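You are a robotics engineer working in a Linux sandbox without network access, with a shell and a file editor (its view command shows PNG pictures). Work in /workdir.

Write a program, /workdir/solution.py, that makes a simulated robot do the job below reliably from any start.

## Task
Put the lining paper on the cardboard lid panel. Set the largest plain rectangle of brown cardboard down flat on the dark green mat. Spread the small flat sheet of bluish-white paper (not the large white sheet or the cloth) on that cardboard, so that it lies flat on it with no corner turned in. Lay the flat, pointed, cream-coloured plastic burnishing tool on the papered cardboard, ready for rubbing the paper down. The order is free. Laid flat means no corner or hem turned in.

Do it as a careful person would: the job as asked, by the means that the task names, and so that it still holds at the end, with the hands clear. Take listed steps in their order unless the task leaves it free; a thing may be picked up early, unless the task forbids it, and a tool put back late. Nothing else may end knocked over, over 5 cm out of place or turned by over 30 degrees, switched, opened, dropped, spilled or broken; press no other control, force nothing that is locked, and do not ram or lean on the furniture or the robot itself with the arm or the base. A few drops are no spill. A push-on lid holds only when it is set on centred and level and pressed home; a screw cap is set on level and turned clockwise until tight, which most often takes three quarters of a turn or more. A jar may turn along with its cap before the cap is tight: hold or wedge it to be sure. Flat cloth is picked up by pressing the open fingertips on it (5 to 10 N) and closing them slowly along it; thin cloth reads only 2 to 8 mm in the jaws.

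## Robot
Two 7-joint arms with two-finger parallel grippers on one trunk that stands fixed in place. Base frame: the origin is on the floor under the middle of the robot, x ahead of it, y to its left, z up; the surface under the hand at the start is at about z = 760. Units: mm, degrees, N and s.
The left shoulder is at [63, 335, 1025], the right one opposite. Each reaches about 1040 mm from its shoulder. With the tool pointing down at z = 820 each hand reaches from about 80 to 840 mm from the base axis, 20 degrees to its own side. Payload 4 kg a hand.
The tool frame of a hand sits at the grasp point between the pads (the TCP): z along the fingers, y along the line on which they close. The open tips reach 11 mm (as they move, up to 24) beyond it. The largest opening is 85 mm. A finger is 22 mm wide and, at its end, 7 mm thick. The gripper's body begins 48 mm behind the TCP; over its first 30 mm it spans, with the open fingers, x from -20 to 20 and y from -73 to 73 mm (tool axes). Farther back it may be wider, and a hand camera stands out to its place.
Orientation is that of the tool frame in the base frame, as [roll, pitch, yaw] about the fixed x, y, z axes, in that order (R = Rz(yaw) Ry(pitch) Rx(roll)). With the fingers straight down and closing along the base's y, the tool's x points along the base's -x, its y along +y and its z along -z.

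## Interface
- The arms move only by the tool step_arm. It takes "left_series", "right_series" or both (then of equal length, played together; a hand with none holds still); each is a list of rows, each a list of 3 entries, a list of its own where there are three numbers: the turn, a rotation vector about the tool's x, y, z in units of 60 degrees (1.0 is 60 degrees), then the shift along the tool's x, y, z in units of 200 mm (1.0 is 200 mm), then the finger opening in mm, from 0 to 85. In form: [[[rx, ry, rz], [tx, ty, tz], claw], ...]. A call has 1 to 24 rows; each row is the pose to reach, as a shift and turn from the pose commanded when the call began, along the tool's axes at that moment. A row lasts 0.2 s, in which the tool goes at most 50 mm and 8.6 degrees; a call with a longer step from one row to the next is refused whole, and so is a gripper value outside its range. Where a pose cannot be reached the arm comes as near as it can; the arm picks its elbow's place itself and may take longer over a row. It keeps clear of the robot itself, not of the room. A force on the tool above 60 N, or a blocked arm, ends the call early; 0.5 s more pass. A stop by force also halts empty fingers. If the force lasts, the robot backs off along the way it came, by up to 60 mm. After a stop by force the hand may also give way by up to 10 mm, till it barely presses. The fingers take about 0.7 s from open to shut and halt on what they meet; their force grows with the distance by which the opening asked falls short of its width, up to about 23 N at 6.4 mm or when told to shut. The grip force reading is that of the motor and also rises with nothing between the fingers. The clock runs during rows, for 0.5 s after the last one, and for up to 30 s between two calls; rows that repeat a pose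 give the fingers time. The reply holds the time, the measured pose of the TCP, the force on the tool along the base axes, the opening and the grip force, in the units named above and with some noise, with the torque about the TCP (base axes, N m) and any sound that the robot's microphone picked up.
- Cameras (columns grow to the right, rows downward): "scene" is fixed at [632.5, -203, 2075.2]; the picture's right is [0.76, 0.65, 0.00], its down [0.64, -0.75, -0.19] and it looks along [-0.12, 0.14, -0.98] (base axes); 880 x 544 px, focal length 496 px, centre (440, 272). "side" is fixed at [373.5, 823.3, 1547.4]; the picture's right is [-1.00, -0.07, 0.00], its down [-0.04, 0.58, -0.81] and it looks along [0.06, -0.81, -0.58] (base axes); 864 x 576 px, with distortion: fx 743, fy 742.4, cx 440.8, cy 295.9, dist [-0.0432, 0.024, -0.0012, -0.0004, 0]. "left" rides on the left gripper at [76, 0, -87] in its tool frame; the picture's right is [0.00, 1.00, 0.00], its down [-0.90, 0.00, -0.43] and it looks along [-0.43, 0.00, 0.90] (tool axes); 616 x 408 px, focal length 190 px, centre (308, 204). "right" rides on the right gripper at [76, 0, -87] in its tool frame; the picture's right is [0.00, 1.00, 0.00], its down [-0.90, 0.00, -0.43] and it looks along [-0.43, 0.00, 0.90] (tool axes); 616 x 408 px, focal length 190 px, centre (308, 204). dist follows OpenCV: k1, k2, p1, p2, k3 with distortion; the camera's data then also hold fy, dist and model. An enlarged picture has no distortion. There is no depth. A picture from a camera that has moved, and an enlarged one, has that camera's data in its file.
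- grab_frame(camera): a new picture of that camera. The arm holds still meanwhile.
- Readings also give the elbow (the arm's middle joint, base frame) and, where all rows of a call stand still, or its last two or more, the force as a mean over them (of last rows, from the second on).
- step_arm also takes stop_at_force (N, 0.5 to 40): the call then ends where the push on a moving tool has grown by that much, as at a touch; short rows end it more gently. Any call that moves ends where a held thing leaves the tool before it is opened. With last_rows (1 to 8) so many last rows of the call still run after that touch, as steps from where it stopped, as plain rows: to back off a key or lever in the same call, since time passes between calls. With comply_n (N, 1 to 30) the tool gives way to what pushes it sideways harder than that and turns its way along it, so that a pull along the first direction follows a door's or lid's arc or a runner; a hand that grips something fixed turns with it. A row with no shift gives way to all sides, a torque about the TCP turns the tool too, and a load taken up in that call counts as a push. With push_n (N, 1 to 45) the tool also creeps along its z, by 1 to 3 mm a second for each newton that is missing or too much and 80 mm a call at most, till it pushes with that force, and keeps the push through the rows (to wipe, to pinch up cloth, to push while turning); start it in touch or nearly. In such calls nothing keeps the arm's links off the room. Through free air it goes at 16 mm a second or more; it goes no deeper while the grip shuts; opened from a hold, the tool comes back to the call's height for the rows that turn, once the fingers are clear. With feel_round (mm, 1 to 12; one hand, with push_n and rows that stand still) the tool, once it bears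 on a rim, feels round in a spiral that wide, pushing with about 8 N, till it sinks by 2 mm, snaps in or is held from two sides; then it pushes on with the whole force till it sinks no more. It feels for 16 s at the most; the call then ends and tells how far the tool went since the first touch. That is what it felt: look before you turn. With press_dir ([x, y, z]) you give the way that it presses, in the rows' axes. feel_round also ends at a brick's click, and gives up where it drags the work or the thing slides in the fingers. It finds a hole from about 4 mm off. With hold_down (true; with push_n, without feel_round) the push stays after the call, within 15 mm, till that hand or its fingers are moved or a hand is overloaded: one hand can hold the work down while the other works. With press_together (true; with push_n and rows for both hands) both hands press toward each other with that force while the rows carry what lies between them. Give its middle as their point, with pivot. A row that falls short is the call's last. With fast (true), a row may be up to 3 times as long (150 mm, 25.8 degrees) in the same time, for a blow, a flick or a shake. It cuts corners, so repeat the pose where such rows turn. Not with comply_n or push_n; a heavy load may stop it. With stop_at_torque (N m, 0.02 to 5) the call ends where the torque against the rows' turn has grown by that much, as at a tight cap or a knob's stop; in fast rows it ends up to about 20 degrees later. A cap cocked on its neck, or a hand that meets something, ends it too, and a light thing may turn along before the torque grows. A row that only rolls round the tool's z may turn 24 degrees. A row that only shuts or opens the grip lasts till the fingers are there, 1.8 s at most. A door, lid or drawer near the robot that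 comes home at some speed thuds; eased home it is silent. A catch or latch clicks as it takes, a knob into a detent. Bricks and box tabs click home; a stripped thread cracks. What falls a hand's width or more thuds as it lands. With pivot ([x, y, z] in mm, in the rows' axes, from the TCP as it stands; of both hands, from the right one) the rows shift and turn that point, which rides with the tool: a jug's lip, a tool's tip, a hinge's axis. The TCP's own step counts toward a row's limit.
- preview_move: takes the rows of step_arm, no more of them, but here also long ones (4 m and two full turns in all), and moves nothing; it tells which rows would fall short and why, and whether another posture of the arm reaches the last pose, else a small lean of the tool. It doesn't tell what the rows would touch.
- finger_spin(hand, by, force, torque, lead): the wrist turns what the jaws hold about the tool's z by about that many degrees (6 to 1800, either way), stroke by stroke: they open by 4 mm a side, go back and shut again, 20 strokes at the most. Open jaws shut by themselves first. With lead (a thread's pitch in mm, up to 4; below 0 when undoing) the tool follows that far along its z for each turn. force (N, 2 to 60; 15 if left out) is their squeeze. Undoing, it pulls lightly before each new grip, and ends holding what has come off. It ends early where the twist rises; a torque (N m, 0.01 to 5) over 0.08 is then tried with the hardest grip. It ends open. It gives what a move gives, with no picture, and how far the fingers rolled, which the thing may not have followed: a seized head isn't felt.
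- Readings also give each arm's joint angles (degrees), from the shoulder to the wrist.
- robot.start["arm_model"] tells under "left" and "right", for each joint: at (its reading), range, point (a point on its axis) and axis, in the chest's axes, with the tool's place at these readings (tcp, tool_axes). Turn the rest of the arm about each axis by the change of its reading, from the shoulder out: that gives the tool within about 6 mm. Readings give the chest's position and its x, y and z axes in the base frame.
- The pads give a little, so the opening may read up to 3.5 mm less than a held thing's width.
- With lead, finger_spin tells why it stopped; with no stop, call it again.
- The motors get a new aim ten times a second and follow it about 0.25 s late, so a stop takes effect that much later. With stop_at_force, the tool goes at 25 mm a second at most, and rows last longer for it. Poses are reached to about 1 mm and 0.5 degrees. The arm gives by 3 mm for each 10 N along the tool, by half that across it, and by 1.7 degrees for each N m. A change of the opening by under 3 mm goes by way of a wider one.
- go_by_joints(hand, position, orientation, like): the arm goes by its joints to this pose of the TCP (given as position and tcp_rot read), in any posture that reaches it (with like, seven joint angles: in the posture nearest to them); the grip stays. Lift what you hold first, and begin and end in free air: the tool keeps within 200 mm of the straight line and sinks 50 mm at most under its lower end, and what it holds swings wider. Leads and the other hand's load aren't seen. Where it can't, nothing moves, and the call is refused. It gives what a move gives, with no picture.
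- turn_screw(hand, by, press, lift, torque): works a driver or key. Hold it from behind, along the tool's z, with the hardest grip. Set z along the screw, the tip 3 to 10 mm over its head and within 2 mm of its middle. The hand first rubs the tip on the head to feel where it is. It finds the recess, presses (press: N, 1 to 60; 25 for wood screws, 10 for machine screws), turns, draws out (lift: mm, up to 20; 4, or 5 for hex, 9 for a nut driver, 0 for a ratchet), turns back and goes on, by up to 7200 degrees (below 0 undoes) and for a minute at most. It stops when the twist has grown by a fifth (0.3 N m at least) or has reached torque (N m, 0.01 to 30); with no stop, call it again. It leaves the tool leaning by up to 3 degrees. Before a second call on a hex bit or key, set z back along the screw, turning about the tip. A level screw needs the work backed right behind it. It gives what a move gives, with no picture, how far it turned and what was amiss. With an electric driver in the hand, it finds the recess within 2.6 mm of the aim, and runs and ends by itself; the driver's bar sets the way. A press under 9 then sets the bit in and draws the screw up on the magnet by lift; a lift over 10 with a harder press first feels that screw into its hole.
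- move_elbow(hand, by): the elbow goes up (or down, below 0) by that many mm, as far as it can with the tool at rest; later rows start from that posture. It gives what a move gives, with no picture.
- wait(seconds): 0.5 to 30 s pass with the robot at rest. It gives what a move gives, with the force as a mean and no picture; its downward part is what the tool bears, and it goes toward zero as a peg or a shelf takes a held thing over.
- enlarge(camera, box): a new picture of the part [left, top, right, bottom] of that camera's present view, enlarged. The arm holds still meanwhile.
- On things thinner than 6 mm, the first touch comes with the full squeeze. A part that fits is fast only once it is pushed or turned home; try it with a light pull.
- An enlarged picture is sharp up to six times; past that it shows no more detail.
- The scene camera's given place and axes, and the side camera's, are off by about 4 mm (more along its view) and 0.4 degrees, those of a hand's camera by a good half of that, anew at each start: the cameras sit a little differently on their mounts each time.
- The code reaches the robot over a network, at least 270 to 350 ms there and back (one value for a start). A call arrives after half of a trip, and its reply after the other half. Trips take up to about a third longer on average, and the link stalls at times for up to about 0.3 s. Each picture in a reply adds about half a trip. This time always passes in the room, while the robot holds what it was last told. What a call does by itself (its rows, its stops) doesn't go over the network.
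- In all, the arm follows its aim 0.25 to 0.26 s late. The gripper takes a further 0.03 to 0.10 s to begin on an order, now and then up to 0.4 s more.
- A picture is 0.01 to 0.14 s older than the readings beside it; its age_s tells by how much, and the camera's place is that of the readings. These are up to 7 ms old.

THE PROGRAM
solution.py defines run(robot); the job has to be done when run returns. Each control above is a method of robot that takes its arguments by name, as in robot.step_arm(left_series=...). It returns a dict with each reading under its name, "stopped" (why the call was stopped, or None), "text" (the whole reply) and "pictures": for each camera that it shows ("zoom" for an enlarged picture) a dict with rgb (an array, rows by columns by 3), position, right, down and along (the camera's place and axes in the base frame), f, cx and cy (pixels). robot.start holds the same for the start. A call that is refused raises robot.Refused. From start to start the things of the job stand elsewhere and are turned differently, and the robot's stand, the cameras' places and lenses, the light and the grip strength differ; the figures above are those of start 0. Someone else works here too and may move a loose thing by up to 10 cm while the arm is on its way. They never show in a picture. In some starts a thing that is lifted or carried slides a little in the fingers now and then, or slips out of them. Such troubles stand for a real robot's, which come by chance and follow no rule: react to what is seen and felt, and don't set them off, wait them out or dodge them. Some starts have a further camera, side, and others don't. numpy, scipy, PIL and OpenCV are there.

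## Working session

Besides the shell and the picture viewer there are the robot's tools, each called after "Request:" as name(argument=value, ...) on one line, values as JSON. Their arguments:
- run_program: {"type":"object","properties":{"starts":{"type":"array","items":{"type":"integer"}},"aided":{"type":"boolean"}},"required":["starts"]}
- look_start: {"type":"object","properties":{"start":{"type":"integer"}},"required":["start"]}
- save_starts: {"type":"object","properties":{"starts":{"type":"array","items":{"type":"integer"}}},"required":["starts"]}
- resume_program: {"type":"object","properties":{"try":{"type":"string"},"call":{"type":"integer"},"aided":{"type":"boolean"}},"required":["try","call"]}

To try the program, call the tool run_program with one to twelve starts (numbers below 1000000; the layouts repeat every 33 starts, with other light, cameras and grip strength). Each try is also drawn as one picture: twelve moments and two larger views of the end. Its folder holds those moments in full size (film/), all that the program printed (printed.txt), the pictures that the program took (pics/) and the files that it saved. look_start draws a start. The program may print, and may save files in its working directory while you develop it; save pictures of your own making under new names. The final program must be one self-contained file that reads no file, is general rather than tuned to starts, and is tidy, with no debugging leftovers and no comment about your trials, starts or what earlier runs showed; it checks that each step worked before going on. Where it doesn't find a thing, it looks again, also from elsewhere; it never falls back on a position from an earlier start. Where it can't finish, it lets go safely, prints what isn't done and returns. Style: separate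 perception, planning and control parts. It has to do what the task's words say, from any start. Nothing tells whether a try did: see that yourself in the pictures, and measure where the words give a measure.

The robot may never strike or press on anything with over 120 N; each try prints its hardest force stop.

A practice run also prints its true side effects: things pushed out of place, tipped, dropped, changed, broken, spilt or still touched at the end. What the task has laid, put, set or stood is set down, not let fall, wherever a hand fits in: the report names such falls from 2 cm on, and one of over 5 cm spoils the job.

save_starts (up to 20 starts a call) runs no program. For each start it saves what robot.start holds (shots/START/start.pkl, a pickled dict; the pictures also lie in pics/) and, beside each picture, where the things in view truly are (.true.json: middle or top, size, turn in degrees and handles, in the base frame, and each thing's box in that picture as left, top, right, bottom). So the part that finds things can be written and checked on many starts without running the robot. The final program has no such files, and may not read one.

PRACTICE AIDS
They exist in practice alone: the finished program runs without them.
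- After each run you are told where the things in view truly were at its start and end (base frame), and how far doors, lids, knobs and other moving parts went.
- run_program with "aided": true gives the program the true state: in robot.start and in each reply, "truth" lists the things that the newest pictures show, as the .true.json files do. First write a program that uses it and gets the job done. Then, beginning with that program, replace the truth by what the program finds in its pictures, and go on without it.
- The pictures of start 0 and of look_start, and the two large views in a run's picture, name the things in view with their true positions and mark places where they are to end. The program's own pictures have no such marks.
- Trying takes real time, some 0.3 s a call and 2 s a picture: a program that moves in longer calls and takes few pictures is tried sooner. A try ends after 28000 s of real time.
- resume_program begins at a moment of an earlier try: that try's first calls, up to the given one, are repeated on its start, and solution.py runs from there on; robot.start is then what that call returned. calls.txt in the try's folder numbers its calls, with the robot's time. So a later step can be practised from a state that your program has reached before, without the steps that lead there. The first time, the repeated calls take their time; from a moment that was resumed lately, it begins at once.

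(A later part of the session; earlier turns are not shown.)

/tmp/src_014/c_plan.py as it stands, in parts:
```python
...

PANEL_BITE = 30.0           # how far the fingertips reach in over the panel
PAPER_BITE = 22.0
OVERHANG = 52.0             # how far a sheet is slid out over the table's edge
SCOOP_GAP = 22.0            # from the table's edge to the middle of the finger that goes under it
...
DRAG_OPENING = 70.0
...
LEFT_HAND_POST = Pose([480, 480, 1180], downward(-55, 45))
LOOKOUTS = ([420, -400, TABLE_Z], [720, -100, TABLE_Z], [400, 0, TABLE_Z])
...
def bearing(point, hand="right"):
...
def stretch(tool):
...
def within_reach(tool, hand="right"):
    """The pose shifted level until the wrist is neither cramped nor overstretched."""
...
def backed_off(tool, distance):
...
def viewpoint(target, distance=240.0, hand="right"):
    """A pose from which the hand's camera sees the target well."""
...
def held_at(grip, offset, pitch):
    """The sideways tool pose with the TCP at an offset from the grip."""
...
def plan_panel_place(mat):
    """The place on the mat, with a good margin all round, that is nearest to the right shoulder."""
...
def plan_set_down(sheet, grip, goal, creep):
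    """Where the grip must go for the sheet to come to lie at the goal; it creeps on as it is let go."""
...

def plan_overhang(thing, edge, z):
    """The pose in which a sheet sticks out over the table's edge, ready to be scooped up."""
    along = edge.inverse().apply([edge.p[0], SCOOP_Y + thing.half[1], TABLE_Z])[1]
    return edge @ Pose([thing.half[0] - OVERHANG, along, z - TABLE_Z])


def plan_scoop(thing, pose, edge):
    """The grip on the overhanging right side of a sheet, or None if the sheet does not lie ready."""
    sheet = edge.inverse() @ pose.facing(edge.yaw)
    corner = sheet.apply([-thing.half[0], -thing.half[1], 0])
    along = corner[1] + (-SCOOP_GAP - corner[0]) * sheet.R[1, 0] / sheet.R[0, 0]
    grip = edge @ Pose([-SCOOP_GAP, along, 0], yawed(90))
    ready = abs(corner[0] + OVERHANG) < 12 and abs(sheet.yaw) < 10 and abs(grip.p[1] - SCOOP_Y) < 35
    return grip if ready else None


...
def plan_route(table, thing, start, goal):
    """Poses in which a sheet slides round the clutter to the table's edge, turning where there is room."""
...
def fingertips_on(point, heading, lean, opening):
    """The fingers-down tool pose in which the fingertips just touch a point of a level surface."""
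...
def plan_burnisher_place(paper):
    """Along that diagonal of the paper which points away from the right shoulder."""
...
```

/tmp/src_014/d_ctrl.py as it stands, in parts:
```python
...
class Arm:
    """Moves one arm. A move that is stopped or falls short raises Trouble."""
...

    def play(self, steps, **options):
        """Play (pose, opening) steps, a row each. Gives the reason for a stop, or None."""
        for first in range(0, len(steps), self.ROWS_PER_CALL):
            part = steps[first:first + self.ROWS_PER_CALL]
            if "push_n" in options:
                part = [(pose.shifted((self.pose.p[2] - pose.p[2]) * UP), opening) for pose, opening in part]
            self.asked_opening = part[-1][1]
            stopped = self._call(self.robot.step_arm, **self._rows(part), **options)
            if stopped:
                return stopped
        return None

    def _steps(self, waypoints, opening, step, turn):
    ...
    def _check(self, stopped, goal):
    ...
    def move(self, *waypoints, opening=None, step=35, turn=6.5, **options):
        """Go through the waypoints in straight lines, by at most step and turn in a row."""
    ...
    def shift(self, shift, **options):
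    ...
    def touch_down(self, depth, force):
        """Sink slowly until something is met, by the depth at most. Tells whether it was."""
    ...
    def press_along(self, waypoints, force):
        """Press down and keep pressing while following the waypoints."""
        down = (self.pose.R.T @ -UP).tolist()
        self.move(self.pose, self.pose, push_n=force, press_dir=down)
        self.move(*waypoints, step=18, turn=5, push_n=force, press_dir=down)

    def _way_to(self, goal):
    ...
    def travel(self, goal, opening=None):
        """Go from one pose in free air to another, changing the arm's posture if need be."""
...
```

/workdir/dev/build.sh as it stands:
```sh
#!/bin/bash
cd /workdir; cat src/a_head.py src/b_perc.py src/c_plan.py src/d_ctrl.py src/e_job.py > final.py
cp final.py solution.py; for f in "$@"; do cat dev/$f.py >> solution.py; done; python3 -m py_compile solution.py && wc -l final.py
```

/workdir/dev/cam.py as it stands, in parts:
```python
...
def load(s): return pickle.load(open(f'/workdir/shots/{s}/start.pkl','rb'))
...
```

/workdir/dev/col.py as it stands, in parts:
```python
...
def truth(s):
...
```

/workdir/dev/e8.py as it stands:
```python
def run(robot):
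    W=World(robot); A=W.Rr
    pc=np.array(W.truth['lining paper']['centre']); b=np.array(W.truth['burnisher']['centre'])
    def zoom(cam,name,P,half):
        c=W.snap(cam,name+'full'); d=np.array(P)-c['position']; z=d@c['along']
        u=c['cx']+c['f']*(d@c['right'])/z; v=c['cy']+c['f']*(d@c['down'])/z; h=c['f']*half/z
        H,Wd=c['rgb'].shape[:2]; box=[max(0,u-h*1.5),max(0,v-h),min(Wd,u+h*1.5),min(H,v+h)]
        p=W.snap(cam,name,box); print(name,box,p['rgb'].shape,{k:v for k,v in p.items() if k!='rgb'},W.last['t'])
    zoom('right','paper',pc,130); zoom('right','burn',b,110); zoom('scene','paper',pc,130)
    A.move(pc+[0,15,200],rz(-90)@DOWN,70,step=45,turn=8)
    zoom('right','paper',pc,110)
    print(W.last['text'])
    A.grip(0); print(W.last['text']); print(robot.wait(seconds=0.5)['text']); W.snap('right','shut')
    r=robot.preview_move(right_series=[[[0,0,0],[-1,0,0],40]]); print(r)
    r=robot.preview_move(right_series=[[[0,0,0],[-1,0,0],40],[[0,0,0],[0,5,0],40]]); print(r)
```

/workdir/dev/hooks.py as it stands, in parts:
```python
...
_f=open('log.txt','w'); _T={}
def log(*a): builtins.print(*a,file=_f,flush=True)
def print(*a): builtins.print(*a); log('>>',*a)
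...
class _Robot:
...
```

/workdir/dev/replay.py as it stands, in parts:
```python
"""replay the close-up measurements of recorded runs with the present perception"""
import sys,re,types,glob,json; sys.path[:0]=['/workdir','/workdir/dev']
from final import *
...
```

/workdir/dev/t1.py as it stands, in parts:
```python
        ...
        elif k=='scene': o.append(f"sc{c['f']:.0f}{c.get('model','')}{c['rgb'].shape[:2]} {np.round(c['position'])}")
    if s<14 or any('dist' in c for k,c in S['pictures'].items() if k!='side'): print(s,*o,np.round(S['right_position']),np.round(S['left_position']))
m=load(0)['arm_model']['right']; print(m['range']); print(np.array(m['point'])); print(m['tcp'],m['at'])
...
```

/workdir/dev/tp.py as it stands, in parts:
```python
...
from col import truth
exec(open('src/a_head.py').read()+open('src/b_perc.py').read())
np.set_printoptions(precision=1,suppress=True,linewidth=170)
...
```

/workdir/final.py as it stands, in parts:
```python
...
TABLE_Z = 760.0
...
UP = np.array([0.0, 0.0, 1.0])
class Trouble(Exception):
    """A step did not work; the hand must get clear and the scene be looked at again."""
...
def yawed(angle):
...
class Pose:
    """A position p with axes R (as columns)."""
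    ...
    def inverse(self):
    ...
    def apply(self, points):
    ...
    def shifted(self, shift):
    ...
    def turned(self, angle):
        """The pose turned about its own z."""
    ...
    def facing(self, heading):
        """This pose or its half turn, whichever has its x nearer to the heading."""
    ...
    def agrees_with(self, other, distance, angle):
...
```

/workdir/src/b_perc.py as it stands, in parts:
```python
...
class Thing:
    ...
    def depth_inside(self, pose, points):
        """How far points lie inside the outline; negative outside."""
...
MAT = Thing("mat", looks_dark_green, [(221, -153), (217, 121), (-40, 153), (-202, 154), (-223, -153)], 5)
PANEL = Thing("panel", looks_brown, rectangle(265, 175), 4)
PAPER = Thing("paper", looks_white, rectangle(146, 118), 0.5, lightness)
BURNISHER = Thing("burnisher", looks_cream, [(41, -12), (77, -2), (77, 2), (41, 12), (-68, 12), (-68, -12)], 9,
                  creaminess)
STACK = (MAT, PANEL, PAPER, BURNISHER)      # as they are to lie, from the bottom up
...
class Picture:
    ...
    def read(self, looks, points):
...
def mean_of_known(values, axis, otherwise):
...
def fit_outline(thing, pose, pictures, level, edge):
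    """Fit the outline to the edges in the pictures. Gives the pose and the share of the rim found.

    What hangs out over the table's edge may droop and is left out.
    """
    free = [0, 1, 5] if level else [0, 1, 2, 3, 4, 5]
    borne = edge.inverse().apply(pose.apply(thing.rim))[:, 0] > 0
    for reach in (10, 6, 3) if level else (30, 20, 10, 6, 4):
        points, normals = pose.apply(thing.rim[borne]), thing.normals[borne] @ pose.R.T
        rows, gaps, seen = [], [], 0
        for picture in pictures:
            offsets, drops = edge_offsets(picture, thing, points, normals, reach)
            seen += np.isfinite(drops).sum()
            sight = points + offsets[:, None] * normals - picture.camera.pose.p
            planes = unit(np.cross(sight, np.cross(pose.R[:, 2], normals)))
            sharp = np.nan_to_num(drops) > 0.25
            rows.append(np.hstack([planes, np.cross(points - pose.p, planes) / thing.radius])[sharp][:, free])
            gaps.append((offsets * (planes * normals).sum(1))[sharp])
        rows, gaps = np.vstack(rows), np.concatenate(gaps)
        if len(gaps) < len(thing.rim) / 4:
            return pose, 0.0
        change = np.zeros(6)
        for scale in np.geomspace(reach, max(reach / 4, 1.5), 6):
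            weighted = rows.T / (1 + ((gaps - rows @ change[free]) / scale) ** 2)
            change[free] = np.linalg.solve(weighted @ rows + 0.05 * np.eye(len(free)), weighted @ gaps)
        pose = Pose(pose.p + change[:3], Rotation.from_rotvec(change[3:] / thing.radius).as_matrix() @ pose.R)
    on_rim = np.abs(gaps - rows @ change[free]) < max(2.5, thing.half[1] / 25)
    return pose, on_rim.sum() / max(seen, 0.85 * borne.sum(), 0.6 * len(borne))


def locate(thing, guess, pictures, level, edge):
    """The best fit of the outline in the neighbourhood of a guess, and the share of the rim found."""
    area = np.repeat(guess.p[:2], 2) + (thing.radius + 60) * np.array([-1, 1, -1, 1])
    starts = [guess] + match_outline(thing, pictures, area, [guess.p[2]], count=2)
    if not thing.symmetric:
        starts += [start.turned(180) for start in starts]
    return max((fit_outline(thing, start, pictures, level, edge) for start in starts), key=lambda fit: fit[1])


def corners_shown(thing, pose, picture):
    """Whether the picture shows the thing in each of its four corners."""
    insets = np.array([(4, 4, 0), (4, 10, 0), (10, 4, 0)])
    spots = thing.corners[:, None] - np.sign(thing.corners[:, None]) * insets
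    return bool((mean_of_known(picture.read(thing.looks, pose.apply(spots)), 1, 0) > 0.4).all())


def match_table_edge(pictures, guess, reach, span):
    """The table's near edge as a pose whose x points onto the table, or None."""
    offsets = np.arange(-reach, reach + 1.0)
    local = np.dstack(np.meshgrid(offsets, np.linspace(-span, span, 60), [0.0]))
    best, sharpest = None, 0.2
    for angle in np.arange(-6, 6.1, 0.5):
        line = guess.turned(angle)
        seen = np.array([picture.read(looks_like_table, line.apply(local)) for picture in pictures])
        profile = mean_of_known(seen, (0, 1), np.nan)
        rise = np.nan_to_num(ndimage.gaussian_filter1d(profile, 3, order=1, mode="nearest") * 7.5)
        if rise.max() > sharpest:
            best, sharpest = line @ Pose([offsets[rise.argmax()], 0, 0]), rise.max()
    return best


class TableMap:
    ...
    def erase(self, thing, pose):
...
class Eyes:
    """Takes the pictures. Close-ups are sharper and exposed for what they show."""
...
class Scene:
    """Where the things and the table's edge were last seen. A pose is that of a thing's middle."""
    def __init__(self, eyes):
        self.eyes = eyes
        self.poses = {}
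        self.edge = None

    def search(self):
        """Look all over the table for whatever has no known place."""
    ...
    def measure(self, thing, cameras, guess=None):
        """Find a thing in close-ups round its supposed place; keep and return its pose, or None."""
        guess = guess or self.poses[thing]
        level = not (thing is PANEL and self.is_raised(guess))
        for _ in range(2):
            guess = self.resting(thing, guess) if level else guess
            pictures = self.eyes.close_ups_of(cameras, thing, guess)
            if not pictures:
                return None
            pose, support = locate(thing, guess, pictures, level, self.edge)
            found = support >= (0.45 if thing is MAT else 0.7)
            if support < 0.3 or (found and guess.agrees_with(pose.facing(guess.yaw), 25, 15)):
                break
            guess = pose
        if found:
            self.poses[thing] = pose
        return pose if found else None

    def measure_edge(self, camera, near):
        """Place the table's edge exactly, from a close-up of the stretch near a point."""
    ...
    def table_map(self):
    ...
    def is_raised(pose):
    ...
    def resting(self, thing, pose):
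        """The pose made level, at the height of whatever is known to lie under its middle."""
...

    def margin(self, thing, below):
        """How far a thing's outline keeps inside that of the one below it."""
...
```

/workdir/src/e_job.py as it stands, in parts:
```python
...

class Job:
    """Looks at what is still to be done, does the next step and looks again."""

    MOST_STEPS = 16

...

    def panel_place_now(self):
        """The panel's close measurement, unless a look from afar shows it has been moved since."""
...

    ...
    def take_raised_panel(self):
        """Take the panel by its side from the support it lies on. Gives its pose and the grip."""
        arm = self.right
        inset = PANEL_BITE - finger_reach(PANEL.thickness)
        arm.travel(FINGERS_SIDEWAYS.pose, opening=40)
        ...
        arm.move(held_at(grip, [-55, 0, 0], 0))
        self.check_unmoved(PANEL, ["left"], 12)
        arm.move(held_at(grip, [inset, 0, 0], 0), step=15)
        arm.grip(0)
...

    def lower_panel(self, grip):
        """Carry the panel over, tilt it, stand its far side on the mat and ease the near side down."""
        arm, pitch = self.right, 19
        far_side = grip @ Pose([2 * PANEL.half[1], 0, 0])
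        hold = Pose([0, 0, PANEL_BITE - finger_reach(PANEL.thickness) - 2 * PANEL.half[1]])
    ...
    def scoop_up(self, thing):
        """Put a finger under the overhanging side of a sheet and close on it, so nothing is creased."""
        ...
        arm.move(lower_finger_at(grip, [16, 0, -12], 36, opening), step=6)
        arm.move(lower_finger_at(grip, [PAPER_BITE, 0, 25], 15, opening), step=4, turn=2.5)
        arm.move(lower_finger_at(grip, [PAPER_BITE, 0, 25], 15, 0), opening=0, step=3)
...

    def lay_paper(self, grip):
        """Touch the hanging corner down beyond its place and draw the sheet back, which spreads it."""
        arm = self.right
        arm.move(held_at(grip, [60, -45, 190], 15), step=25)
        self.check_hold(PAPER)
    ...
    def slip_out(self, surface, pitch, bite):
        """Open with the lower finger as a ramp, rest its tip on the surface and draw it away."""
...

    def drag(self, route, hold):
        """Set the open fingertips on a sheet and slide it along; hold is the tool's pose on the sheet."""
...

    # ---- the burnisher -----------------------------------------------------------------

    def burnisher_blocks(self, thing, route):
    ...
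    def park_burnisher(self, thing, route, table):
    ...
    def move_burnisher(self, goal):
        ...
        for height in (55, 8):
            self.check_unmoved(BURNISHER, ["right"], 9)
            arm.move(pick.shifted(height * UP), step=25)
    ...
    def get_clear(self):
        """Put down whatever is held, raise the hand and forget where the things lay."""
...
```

```bash
cd /workdir && python3 - <<'E'
def sub(s,a,b):
    assert a in s, a
    return s.replace(a,b)
p='src/b_perc.py'; s=open(p).read()
s=sub(s,"What hangs out over the table's edge may droop and is left out.","Paper that hangs out over the table's edge droops, so that part of it is left out.")
s=sub(s,"borne = edge.inverse().apply(pose.apply(thing.rim))[:, 0] > 0","borne = (edge.inverse().apply(pose.apply(thing.rim))[:, 0] > 0) | (thing is not PAPER)")
s=sub(s,'''    return max((fit_outline(thing, start, pictures, level, edge) for start in starts), key=lambda fit: fit[1])
''','''    expected, *others = (fit_outline(thing, start, pictures, level, edge) for start in starts)
    return max([expected] + [fit for fit in others if fit[1] > expected[1] + 0.12], key=lambda fit: fit[1])
''')
a=s.index('def corners_shown'); b=s.index('def match_table_edge')
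s=s[:a]+'''def corner_turned_in(paper, picture):
    """Whether cardboard shows where a corner of the paper should be."""
    insets = np.array([(5, 5, 0), (4, 9, 0), (9, 4, 0)])
    spots = PAPER.corners[:, None] - np.sign(PAPER.corners[:, None]) * insets
    return bool((mean_of_known(picture.read(PANEL.looks, paper.apply(spots)), 1, 0) > 0.6).any())


'''+s[b:]
s=sub(s,"        self.edge = None\n","        self.edge = None\n        self.paper_is_folded = False\n")
s=sub(s,"found = support >= (0.45 if thing is MAT else 0.7)","found = support >= (0.45 if thing is MAT else 0.7) and pose.p[2] > TABLE_Z - 15")
s=sub(s,'''        if found:
            self.poses[thing] = pose
        return pose if found else None
''','''        if not found:
            return None
        if thing is PAPER:
            self.paper_is_folded = corner_turned_in(pose, pictures[0])
        self.poses[thing] = pose
        return pose
''')
s=sub(s,'''    def margin(self, thing, below):''','''    def lies_on(self, thing, below):
        """Whether a thing's middle is over the one that belongs below it."""
        return below.depth_inside(self.poses[below], self.poses[thing].p) > 0

    def margin(self, thing, below):''')
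open(p,'w').write(s)

p='src/c_plan.py'; s=open(p).read()
s=sub(s,'''PANEL_BITE = 30.0           # how far the fingertips reach in over the panel
PAPER_BITE = 22.0
''','''BITE = {PANEL: 30.0, PAPER: 22.0}           # how far the fingertips reach in over a sheet
SCOOP_LIFT = {PANEL: 42.0, PAPER: 25.0}     # how high a side is lifted before the fingers close on it
''')
open(p,'w').write(s)

p='src/e_job.py'; s=open(p).read()
a=s.index('    MOST_STEPS'); b=s.index('    def panel_place_now')
s=s[:a]+'''    MOST_STEPS = 20

    def __init__(self, robot):
        readings = dict(robot.start)
        self.left, self.right = Arm(robot, readings, "left"), Arm(robot, readings, "right")
        self.scene = Scene(Eyes(robot, {"left": self.left, "right": self.right}))
        self.steps = [
            Step(self.panel_is_on_mat, self.set_panel_on_mat, "set the panel flat on the mat"),
            Step(self.paper_is_on_panel, self.spread_paper_on_panel, "spread the paper on the panel"),
            Step(self.burnisher_is_on_paper, self.lay_burnisher_on_paper, "lay the burnisher on the paper"),
        ]

    def do(self):
        to_do = self.steps
        for steps_left in reversed(range(self.MOST_STEPS + 1)):
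            try:
                to_do = list(self.steps)
                while to_do and to_do[0].is_done():
                    to_do.pop(0)
                if not to_do:
                    print("Done: the panel is on the mat, the paper on the panel and the burnisher on the paper.")
                    return
                if steps_left:
                    to_do[0].act()
            except Trouble as trouble:
                print(f"Trouble: {trouble}.")
                self.get_clear()
        print("Not done:", "; ".join(step.words for step in to_do))

    # ---- looking -----------------------------------------------------------------------

    def where(self, thing):
        """A thing's last known pose; if there is none it is searched for, from several places."""
        for lookout in (None, *LOOKOUTS):
            if thing not in self.scene.poses:
                if lookout:
                    self.right.travel(viewpoint(np.array(lookout), 320), opening=85)
                self.scene.search()
        if thing not in self.scene.poses:
            raise Trouble(f"the {thing.name} is nowhere to be seen")
        return self.scene.poses[thing]

    def see(self, thing, cameras=("right",)):
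        """Measure a thing afresh from where the hands are."""
        pose = self.scene.measure(thing, cameras)
        if pose is None:
            raise Trouble(f"the {thing.name} is not seen where it should be")
        return pose

    def check_unmoved(self, thing, camera, tolerance):
        known = self.where(thing)
        if not known.agrees_with(self.see(thing, [camera]).facing(known.yaw), tolerance, 6):
            raise Trouble(f"the {thing.name} has moved")
        self.scene.poses[thing] = known

    def inspect(self, *things):
        """Bring the right hand over the first of the things and measure them all."""
        self.right.travel(viewpoint(self.where(things[0]).p), opening=85)
        for thing in sorted(things, key=STACK.index):
            if not any(self.scene.measure(thing, [camera]) for camera in self.scene.eyes.cameras):
                raise Trouble(f"the {thing.name} is not seen where it should be")

    def panel_is_on_mat(self):
        self.where(MAT)
        return not self.scene.is_raised(self.where(PANEL)) and self.scene.margin(PANEL, MAT) > 3

    def paper_is_on_panel(self):
        self.where(PAPER)
        return self.scene.margin(PAPER, PANEL) > 5 and not self.scene.paper_is_folded

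    def burnisher_is_on_paper(self):
        self.where(BURNISHER)
        return self.scene.margin(BURNISHER, PAPER) > -20

    # ---- the three steps ---------------------------------------------------------------

    def set_panel_on_mat(self):
        self.left.travel(LEFT_HAND_POST)
        self.inspect(MAT)
        goal = self.scene.resting(PANEL, plan_panel_place(self.where(MAT)))
        if self.scene.is_raised(self.where(PANEL)):
            self.lower_panel(*self.take_raised_panel(), goal)
        else:
            self.inspect(PANEL)
            if self.scene.lies_on(PANEL, MAT):
                self.slide(PANEL, [goal])
            elif self.bring_to_edge(PANEL):
                self.lower_panel(*self.scoop_up(PANEL), goal)
        self.left.travel(LEFT_HAND_POST)
        self.inspect(PANEL, MAT)

    def spread_paper_on_panel(self):
        self.left.travel(LEFT_HAND_POST)
        self.inspect(PAPER)
        if self.scene.lies_on(PAPER, PANEL) and not self.scene.paper_is_folded:
            self.slide(PAPER, [self.where(PANEL)])
        elif self.bring_to_edge(PAPER):
            self.lay_paper(*self.scoop_up(PAPER), self.panel_place_now())
        self.inspect(PAPER, PANEL)

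    def lay_burnisher_on_paper(self):
        self.move_burnisher(plan_burnisher_place(self.where(PAPER)))
        self.inspect(BURNISHER, PAPER, PANEL)

'''+s[b:]
s=sub(s,'class Job:','Step = namedtuple("Step", "is_done act words")\n\n\nclass Job:')
s=s.replace('PANEL_BITE','BITE[PANEL]').replace('[PAPER_BITE, 0, 25]','[BITE[thing], 0, SCOOP_LIFT[thing]]').replace('PAPER_BITE','BITE[PAPER]')
s=s.replace('["left"], 12)','"left", 12)').replace('["right"], 9)','"right", 9)')
s=sub(s,"arm.move(held_at(grip, [inset, 0, 0], 0), step=15)","arm.move(held_at(grip, [inset, 0, 0], 0), step=5, stop_at_force=6)")
s=sub(s,'''    def lower_panel(self, grip):
        """Carry the panel over, tilt it, stand its far side on the mat and ease the near side down."""
        arm, pitch = self.right, 19
''','''    def lower_panel(self, panel, held_by, goal):
        """Carry the panel over, tilt it, stand its far side on the mat and ease the near side down."""
        arm, pitch = self.right, 19
        grip = plan_set_down(panel, held_by, goal, creep=8)
''')
s=sub(s,"pitch, BITE[PANEL])\n","pitch, BITE[PANEL])\n        self.scene.poses[PANEL] = goal\n")
s=sub(s,'''    def lay_paper(self, grip):
        """Touch the hanging corner down beyond its place and draw the sheet back, which spreads it."""
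        arm = self.right
''','''    def lay_paper(self, paper, held_by, panel):
        """Touch the hanging corner down beyond its place and draw the sheet back, which spreads it."""
        arm, goal = self.right, self.scene.resting(PAPER, panel)
        grip = plan_set_down(paper, held_by, goal, creep=5)
''')
s=sub(s,"self.slip_out(grip, 22, BITE[PAPER])\n","self.slip_out(grip, 22, BITE[PAPER])\n        self.scene.poses[PAPER] = goal\n")
a=s.index('    def drag('); b=s.index('    # ---- the burnisher')
s=s[:a]+'''    def drag(self, thing, route, hold):
        """Set the open fingertips on a sheet and slide it along; hold is the tool's pose on the sheet."""
        arm = self.right
        first, *rest = (pose @ hold for pose in route)
        arm.travel(within_reach(backed_off(first, 200)), opening=DRAG_OPENING)
        self.check_unmoved(thing, "right", 15)
        arm.move(first.shifted(14 * UP))
        if not arm.touch_down(26, 2):
            raise Trouble("the fingertips met nothing")
        arm.press_along(rest, 3)
        arm.shift(15 * UP, step=8)
        self.scene.poses[thing] = route[-1]

    def slide(self, thing, waypoints):
        """Slide a sheet that lies far out, with the fingers leaning."""
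        start = self.where(thing)
        tool = fingertips_on(start.apply([0, 0, thing.thickness / 2]), bearing(start.p), 30, DRAG_OPENING)
        self.drag(thing, [start] + [pose.facing(start.yaw) for pose in waypoints], start.inverse() @ tool)
        self.right.move(within_reach(backed_off(self.right.pose, 200)))

    def bring_to_edge(self, thing):
        """Slide a sheet towards the table's edge. Tells whether it then lies ready to be scooped up."""
        scene = self.scene
        start = self.where(thing)
        if not plan_scoop(thing, start, scene.edge):
            table = scene.table_map()
            table.erase(thing, start)
            route = plan_route(table, thing, start, plan_overhang(thing, scene.edge))
            inward = max(OVERHANG + 36 - thing.half[0], 0)
            hold = fingertips_on([inward, 0, thing.thickness / 2], 0, 0, DRAG_OPENING)
            too_far = sum(stretch(pose @ hold) > 700 for pose in route[:len(route) // 2])
            if self.burnisher_blocks(thing, route):
                self.park_burnisher(thing, route, table)
                return False
            if too_far:
                self.slide(thing, [Pose(pose.p, start.R) for pose in route[1:too_far + 3]])
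                return False
            self.drag(thing, route, hold)
            self.right.shift(130 * UP, opening=85)
        scene.measure_edge("right", self.see(thing).p)
        self.right.shift(max(990 - self.right.pose.p[2], 0) * UP)
        return plan_scoop(thing, self.where(thing), scene.edge) is not None

'''+s[b:]
open(p,'w').write(s)

p='src/c_plan.py'; s=open(p).read()
s=sub(s,"def plan_overhang(thing, edge, z):","def plan_overhang(thing, edge):")
s=sub(s,"along, z - TABLE_Z])","along, thing.thickness / 2])")
s=sub(s,"grip = edge @ Pose([-SCOOP_GAP, along, 0], yawed(90))","grip = edge @ Pose([-SCOOP_GAP, along, thing.thickness / 2], yawed(90))")
open(p,'w').write(s)

p='src/d_ctrl.py'; s=open(p).read()
s=sub(s,'''        """Press down and keep pressing while following the waypoints."""
        down = (self.pose.R.T @ -UP).tolist()
        self.move(self.pose, self.pose, push_n=force, press_dir=down)
        self.move(*waypoints, step=18, turn=5, push_n=force, press_dir=down)
''','''        """Press down and keep pressing, at whatever height, while following the waypoints."""
        down = (self.pose.R.T @ -UP).tolist()
        self.move(self.pose, self.pose, push_n=force, press_dir=down)
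        stopped = self.play(self._steps(waypoints, None, 18, 5), push_n=force, press_dir=down)
        self._check(stopped, self._levelled(waypoints[-1]))
''')
s=sub(s,"(pose.shifted((self.pose.p[2] - pose.p[2]) * UP), opening)","(self._levelled(pose), opening)")
s=sub(s,'''    def play(self, steps''','''    def _levelled(self, pose):
        return pose.shifted((self.pose.p[2] - pose.p[2]) * UP)

    def play(self, steps''')
open(p,'w').write(s)
E
cat > dev/faults.py <<'E'

# ---- dev fault injection, keyed on the start
_KEYS=__KEYS__
_FAULTS=__FAULTS__
_g0=_Robot.__getattr__
def _g1(s,k):
    f=_g0(s,k)
    if k!='step_arm': return f
    def g(**kw):
        names=[x.name for x in traceback.extract_stack()]
        for F in _active:
            if F.get('done') or F['in'] not in names or 'right_series' not in kw: continue
            F['n']=F.get('n',0)+1
            if F['n']<F['call']: continue
            F['done']=True; rows=kw['right_series']; log('FAULT',F)
            f(**{**kw,'right_series':rows[:max(1,int(len(rows)*F['share']))]})
            z=[0,0,0]; f(right_series=[[z,z,85]]*6)
            back=[0,0,-0.2]; f(right_series=[[z,back,85]]*4)
            r=f(right_series=[[z,z,0]]*5); r['stopped']='stopped in row 3 (right hand): what was held has left the fingers'; return r
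        return f(**kw)
    return g
_Robot.__getattr__=_g1
_active=[]
_run1=run
def run(robot):
    key=min(_KEYS,key=lambda n:np.linalg.norm(np.subtract(_KEYS[n],list(robot.start['right_position'])+list(robot.start['left_position']))))
    _active.extend(_FAULTS.get(key,[])); log('START',key,_active)
    for F in _active:
        if 'fool' in F:
            def wrapit(F=F,orig=getattr(Job,F['at'])):
                def m(self,*a,**k):
                    if not F.get('done'):
                        F['done']=True; th={t.name:t for t in STACK}[F['fool']]; log('FOOL',F)
                        self.scene.poses[th]=self.scene.poses[th].shifted(np.array(F['by'],float))
                    return orig(self,*a,**k)
                setattr(Job,F['at'],m)
            F['in']='-'; wrapit()
    _run1(robot)
E
cat > dev/mkfaults.py <<'E'
import sys; sys.path.insert(0,'/workdir/dev')
from cam import load
F=eval(sys.argv[1]); K={}
for s in F: S=load(s); K[s]=list(S['right_position'])+list(S['left_position'])
open('/workdir/dev/_f.py','w').write(open('/workdir/dev/faults.py').read().replace('__KEYS__',repr(K)).replace('__FAULTS__',repr(F)))
E
for s in 15 16 17 20 25 27 28; do python3 -c "
import sys; sys.path.insert(0,'dev')
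from col import truth
T=truth($s); print($s,T['craft mat']['centre'],T['burnisher']['centre'],T['burnisher']['yaw'])"; done; grep -E "lower_panel|scoop_up|lay_paper" runs/015_start45/log.txt | sed -E 's/ w=.*//' | tr -s ' ' | cut -c1-120
```

```text
15 [829.0, -114.0, 764.0] [355.0, -337.0, 764.0] -96.0
16 [829.0, -64.0, 764.0] [466.0, -374.0, 764.0] 77.0
17 [829.0, -64.0, 764.0] [317.0, -312.0, 764.0] -35.0
20 [879.0, -64.0, 764.0] [499.0, -376.0, 764.0] 79.0
25 [829.0, -14.0, 764.0] [447.0, -367.0, 764.0] -107.0
27 [779.0, -14.0, 764.0] [338.0, -230.0, 764.0] 113.0
28 [779.0, -114.0, 764.0] [426.0, -312.0, 764.0] -79.0
32 r set_panel_on_mat/lower_panel t=63 p=[718.9 -24.6 983.2] rot=[-90. -0. -89.]
33 r set_panel_on_mat/lower_panel t=66 p=[727.4 -25.4 842.4] rot=[-109. -0. -89.]
34 r lower_panel/touch_down t=69 p=[726. -24.8 820.9] rot=[-109. -0. -89.]
35 r lower_panel/slip_out t=73 p=[731.9 -24.7 803.4] rot=[-128. 0. -89.]
37 r lower_panel/slip_out t=78 p=[697. -24.8 801.8] rot=[-128. 0. -89.]
38 r lower_panel/slip_out t=80 p=[668.1 -25.3 974.2] rot=[-110. 0. -89.]
70 r scoop_up/travel t=147 p=[ 312.1 186.3 1000.5] rot=[-100. 0. 0.]
71 r spread_paper_on_panel/scoop_up t=149 p=[229. 175.8 824.8] rot=[-126. -0. 0.]
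72 r spread_paper_on_panel/scoop_up t=153 p=[229.3 174.8 775.5] rot=[-126. 0. 0.]
73 r spread_paper_on_panel/scoop_up t=154 p=[228.9 203.2 773.4] rot=[-126. 0. 0.]
74 r spread_paper_on_panel/scoop_up t=157 p=[229.7 200.1 807.5] rot=[-105. 0. 1.]
75 r spread_paper_on_panel/scoop_up t=159 p=[230.3 196.6 789.6] rot=[-105. -0. 1.]
76 r scoop_up/grip t=160 p=[230.6 196.7 789.5] rot=[-105. -0. 1.]
77 r scoop_up/shift t=163 p=[230.9 195.5 890.1] rot=[-105. -0. 1.]
78 r spread_paper_on_panel/scoop_up t=165 p=[ 301. 212. 1019.3] rot=[-100. 0. 0.]
79 r spread_paper_on_panel/scoop_up t=168 p=[ 550.9 141.7 1018.1] rot=[-100. 0. -45.]
81 r spread_paper_on_panel/lay_paper t=173 p=[ 808.1 -107.5 962. ] rot=[-105. -0. -86.]
82 r spread_paper_on_panel/lay_paper t=174 p=[ 810.2 -105.8 898.9] rot=[-105. -0. -86.]
83 r spread_paper_on_panel/lay_paper t=178 p=[747. -65.9 819.8] rot=[-112. 0. -86.]
84 r lay_paper/slip_out t=181 p=[754.6 -65.4 808.1] rot=[-128. 0. -86.]
86 r lay_paper/slip_out t=186 p=[718.8 -68. 804.8] rot=[-128. 0. -86.]
87 r lay_paper/slip_out t=189 p=[691.3 -68.6 972.9] rot=[-110. 0. -86.]
```

```bash
cd /workdir && python3 - <<'E'
p='src/e_job.py'; s=open(p).read()
s=s.replace('''            self.lay_paper(*self.scoop_up(PAPER), self.panel_place_now())
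''','''            self.lay_paper(*self.scoop_up(PAPER), self.panel_place_now())
        else:
            return
''')
open(p,'w').write(s)
p='dev/faults.py'; s=open(p).read()
s=s.replace("    _run1(robot)","""        if 'goal' in F:
            def wrapgoal(F=F,orig=getattr(Job,F['goal'])):
                def m(self,a,b,goal):
                    if not F.get('done'): F['done']=True; log('GOAL',F); goal=goal.shifted(np.array(F['by'],float)).turned(F.get('turn',0))
                    return orig(self,a,b,goal)
                setattr(Job,F['goal'],m)
            F['in']='-'; wrapgoal()
    _run1(robot)""")
open(p,'w').write(s)
E
python3 dev/mkfaults.py "{15:[{'in':'lower_panel','call':1,'share':.25}],16:[{'in':'lower_panel','call':1,'share':.55}],17:[{'in':'lower_panel','call':1,'share':.85}],
20:[{'in':'lay_paper','call':1,'share':.95}],25:[{'in':'lay_paper','call':1,'share':.5}],4:[{'in':'lay_paper','call':1,'share':.15}],
27:[{'in':'move_burnisher','call':9,'share':.5}],28:[{'in':'move_burnisher','call':9,'share':.85}],
0:[{'fool':'paper','at':'bring_to_edge','by':[50,-60,0]},{'fool':'burnisher','at':'move_burnisher','by':[70,60,0]}],
3:[{'fool':'panel','at':'take_raised_panel','by':[60,60,0]},{'fool':'panel','at':'panel_place_now','by':[0,80,0]}],
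1:[{'goal':'lower_panel','by':[-60,0,0],'turn':10}],2:[{'goal':'lay_paper','by':[-45,30,0],'turn':15}]}"; dev/build.sh hooks _f
```

```text
1220 final.py
```

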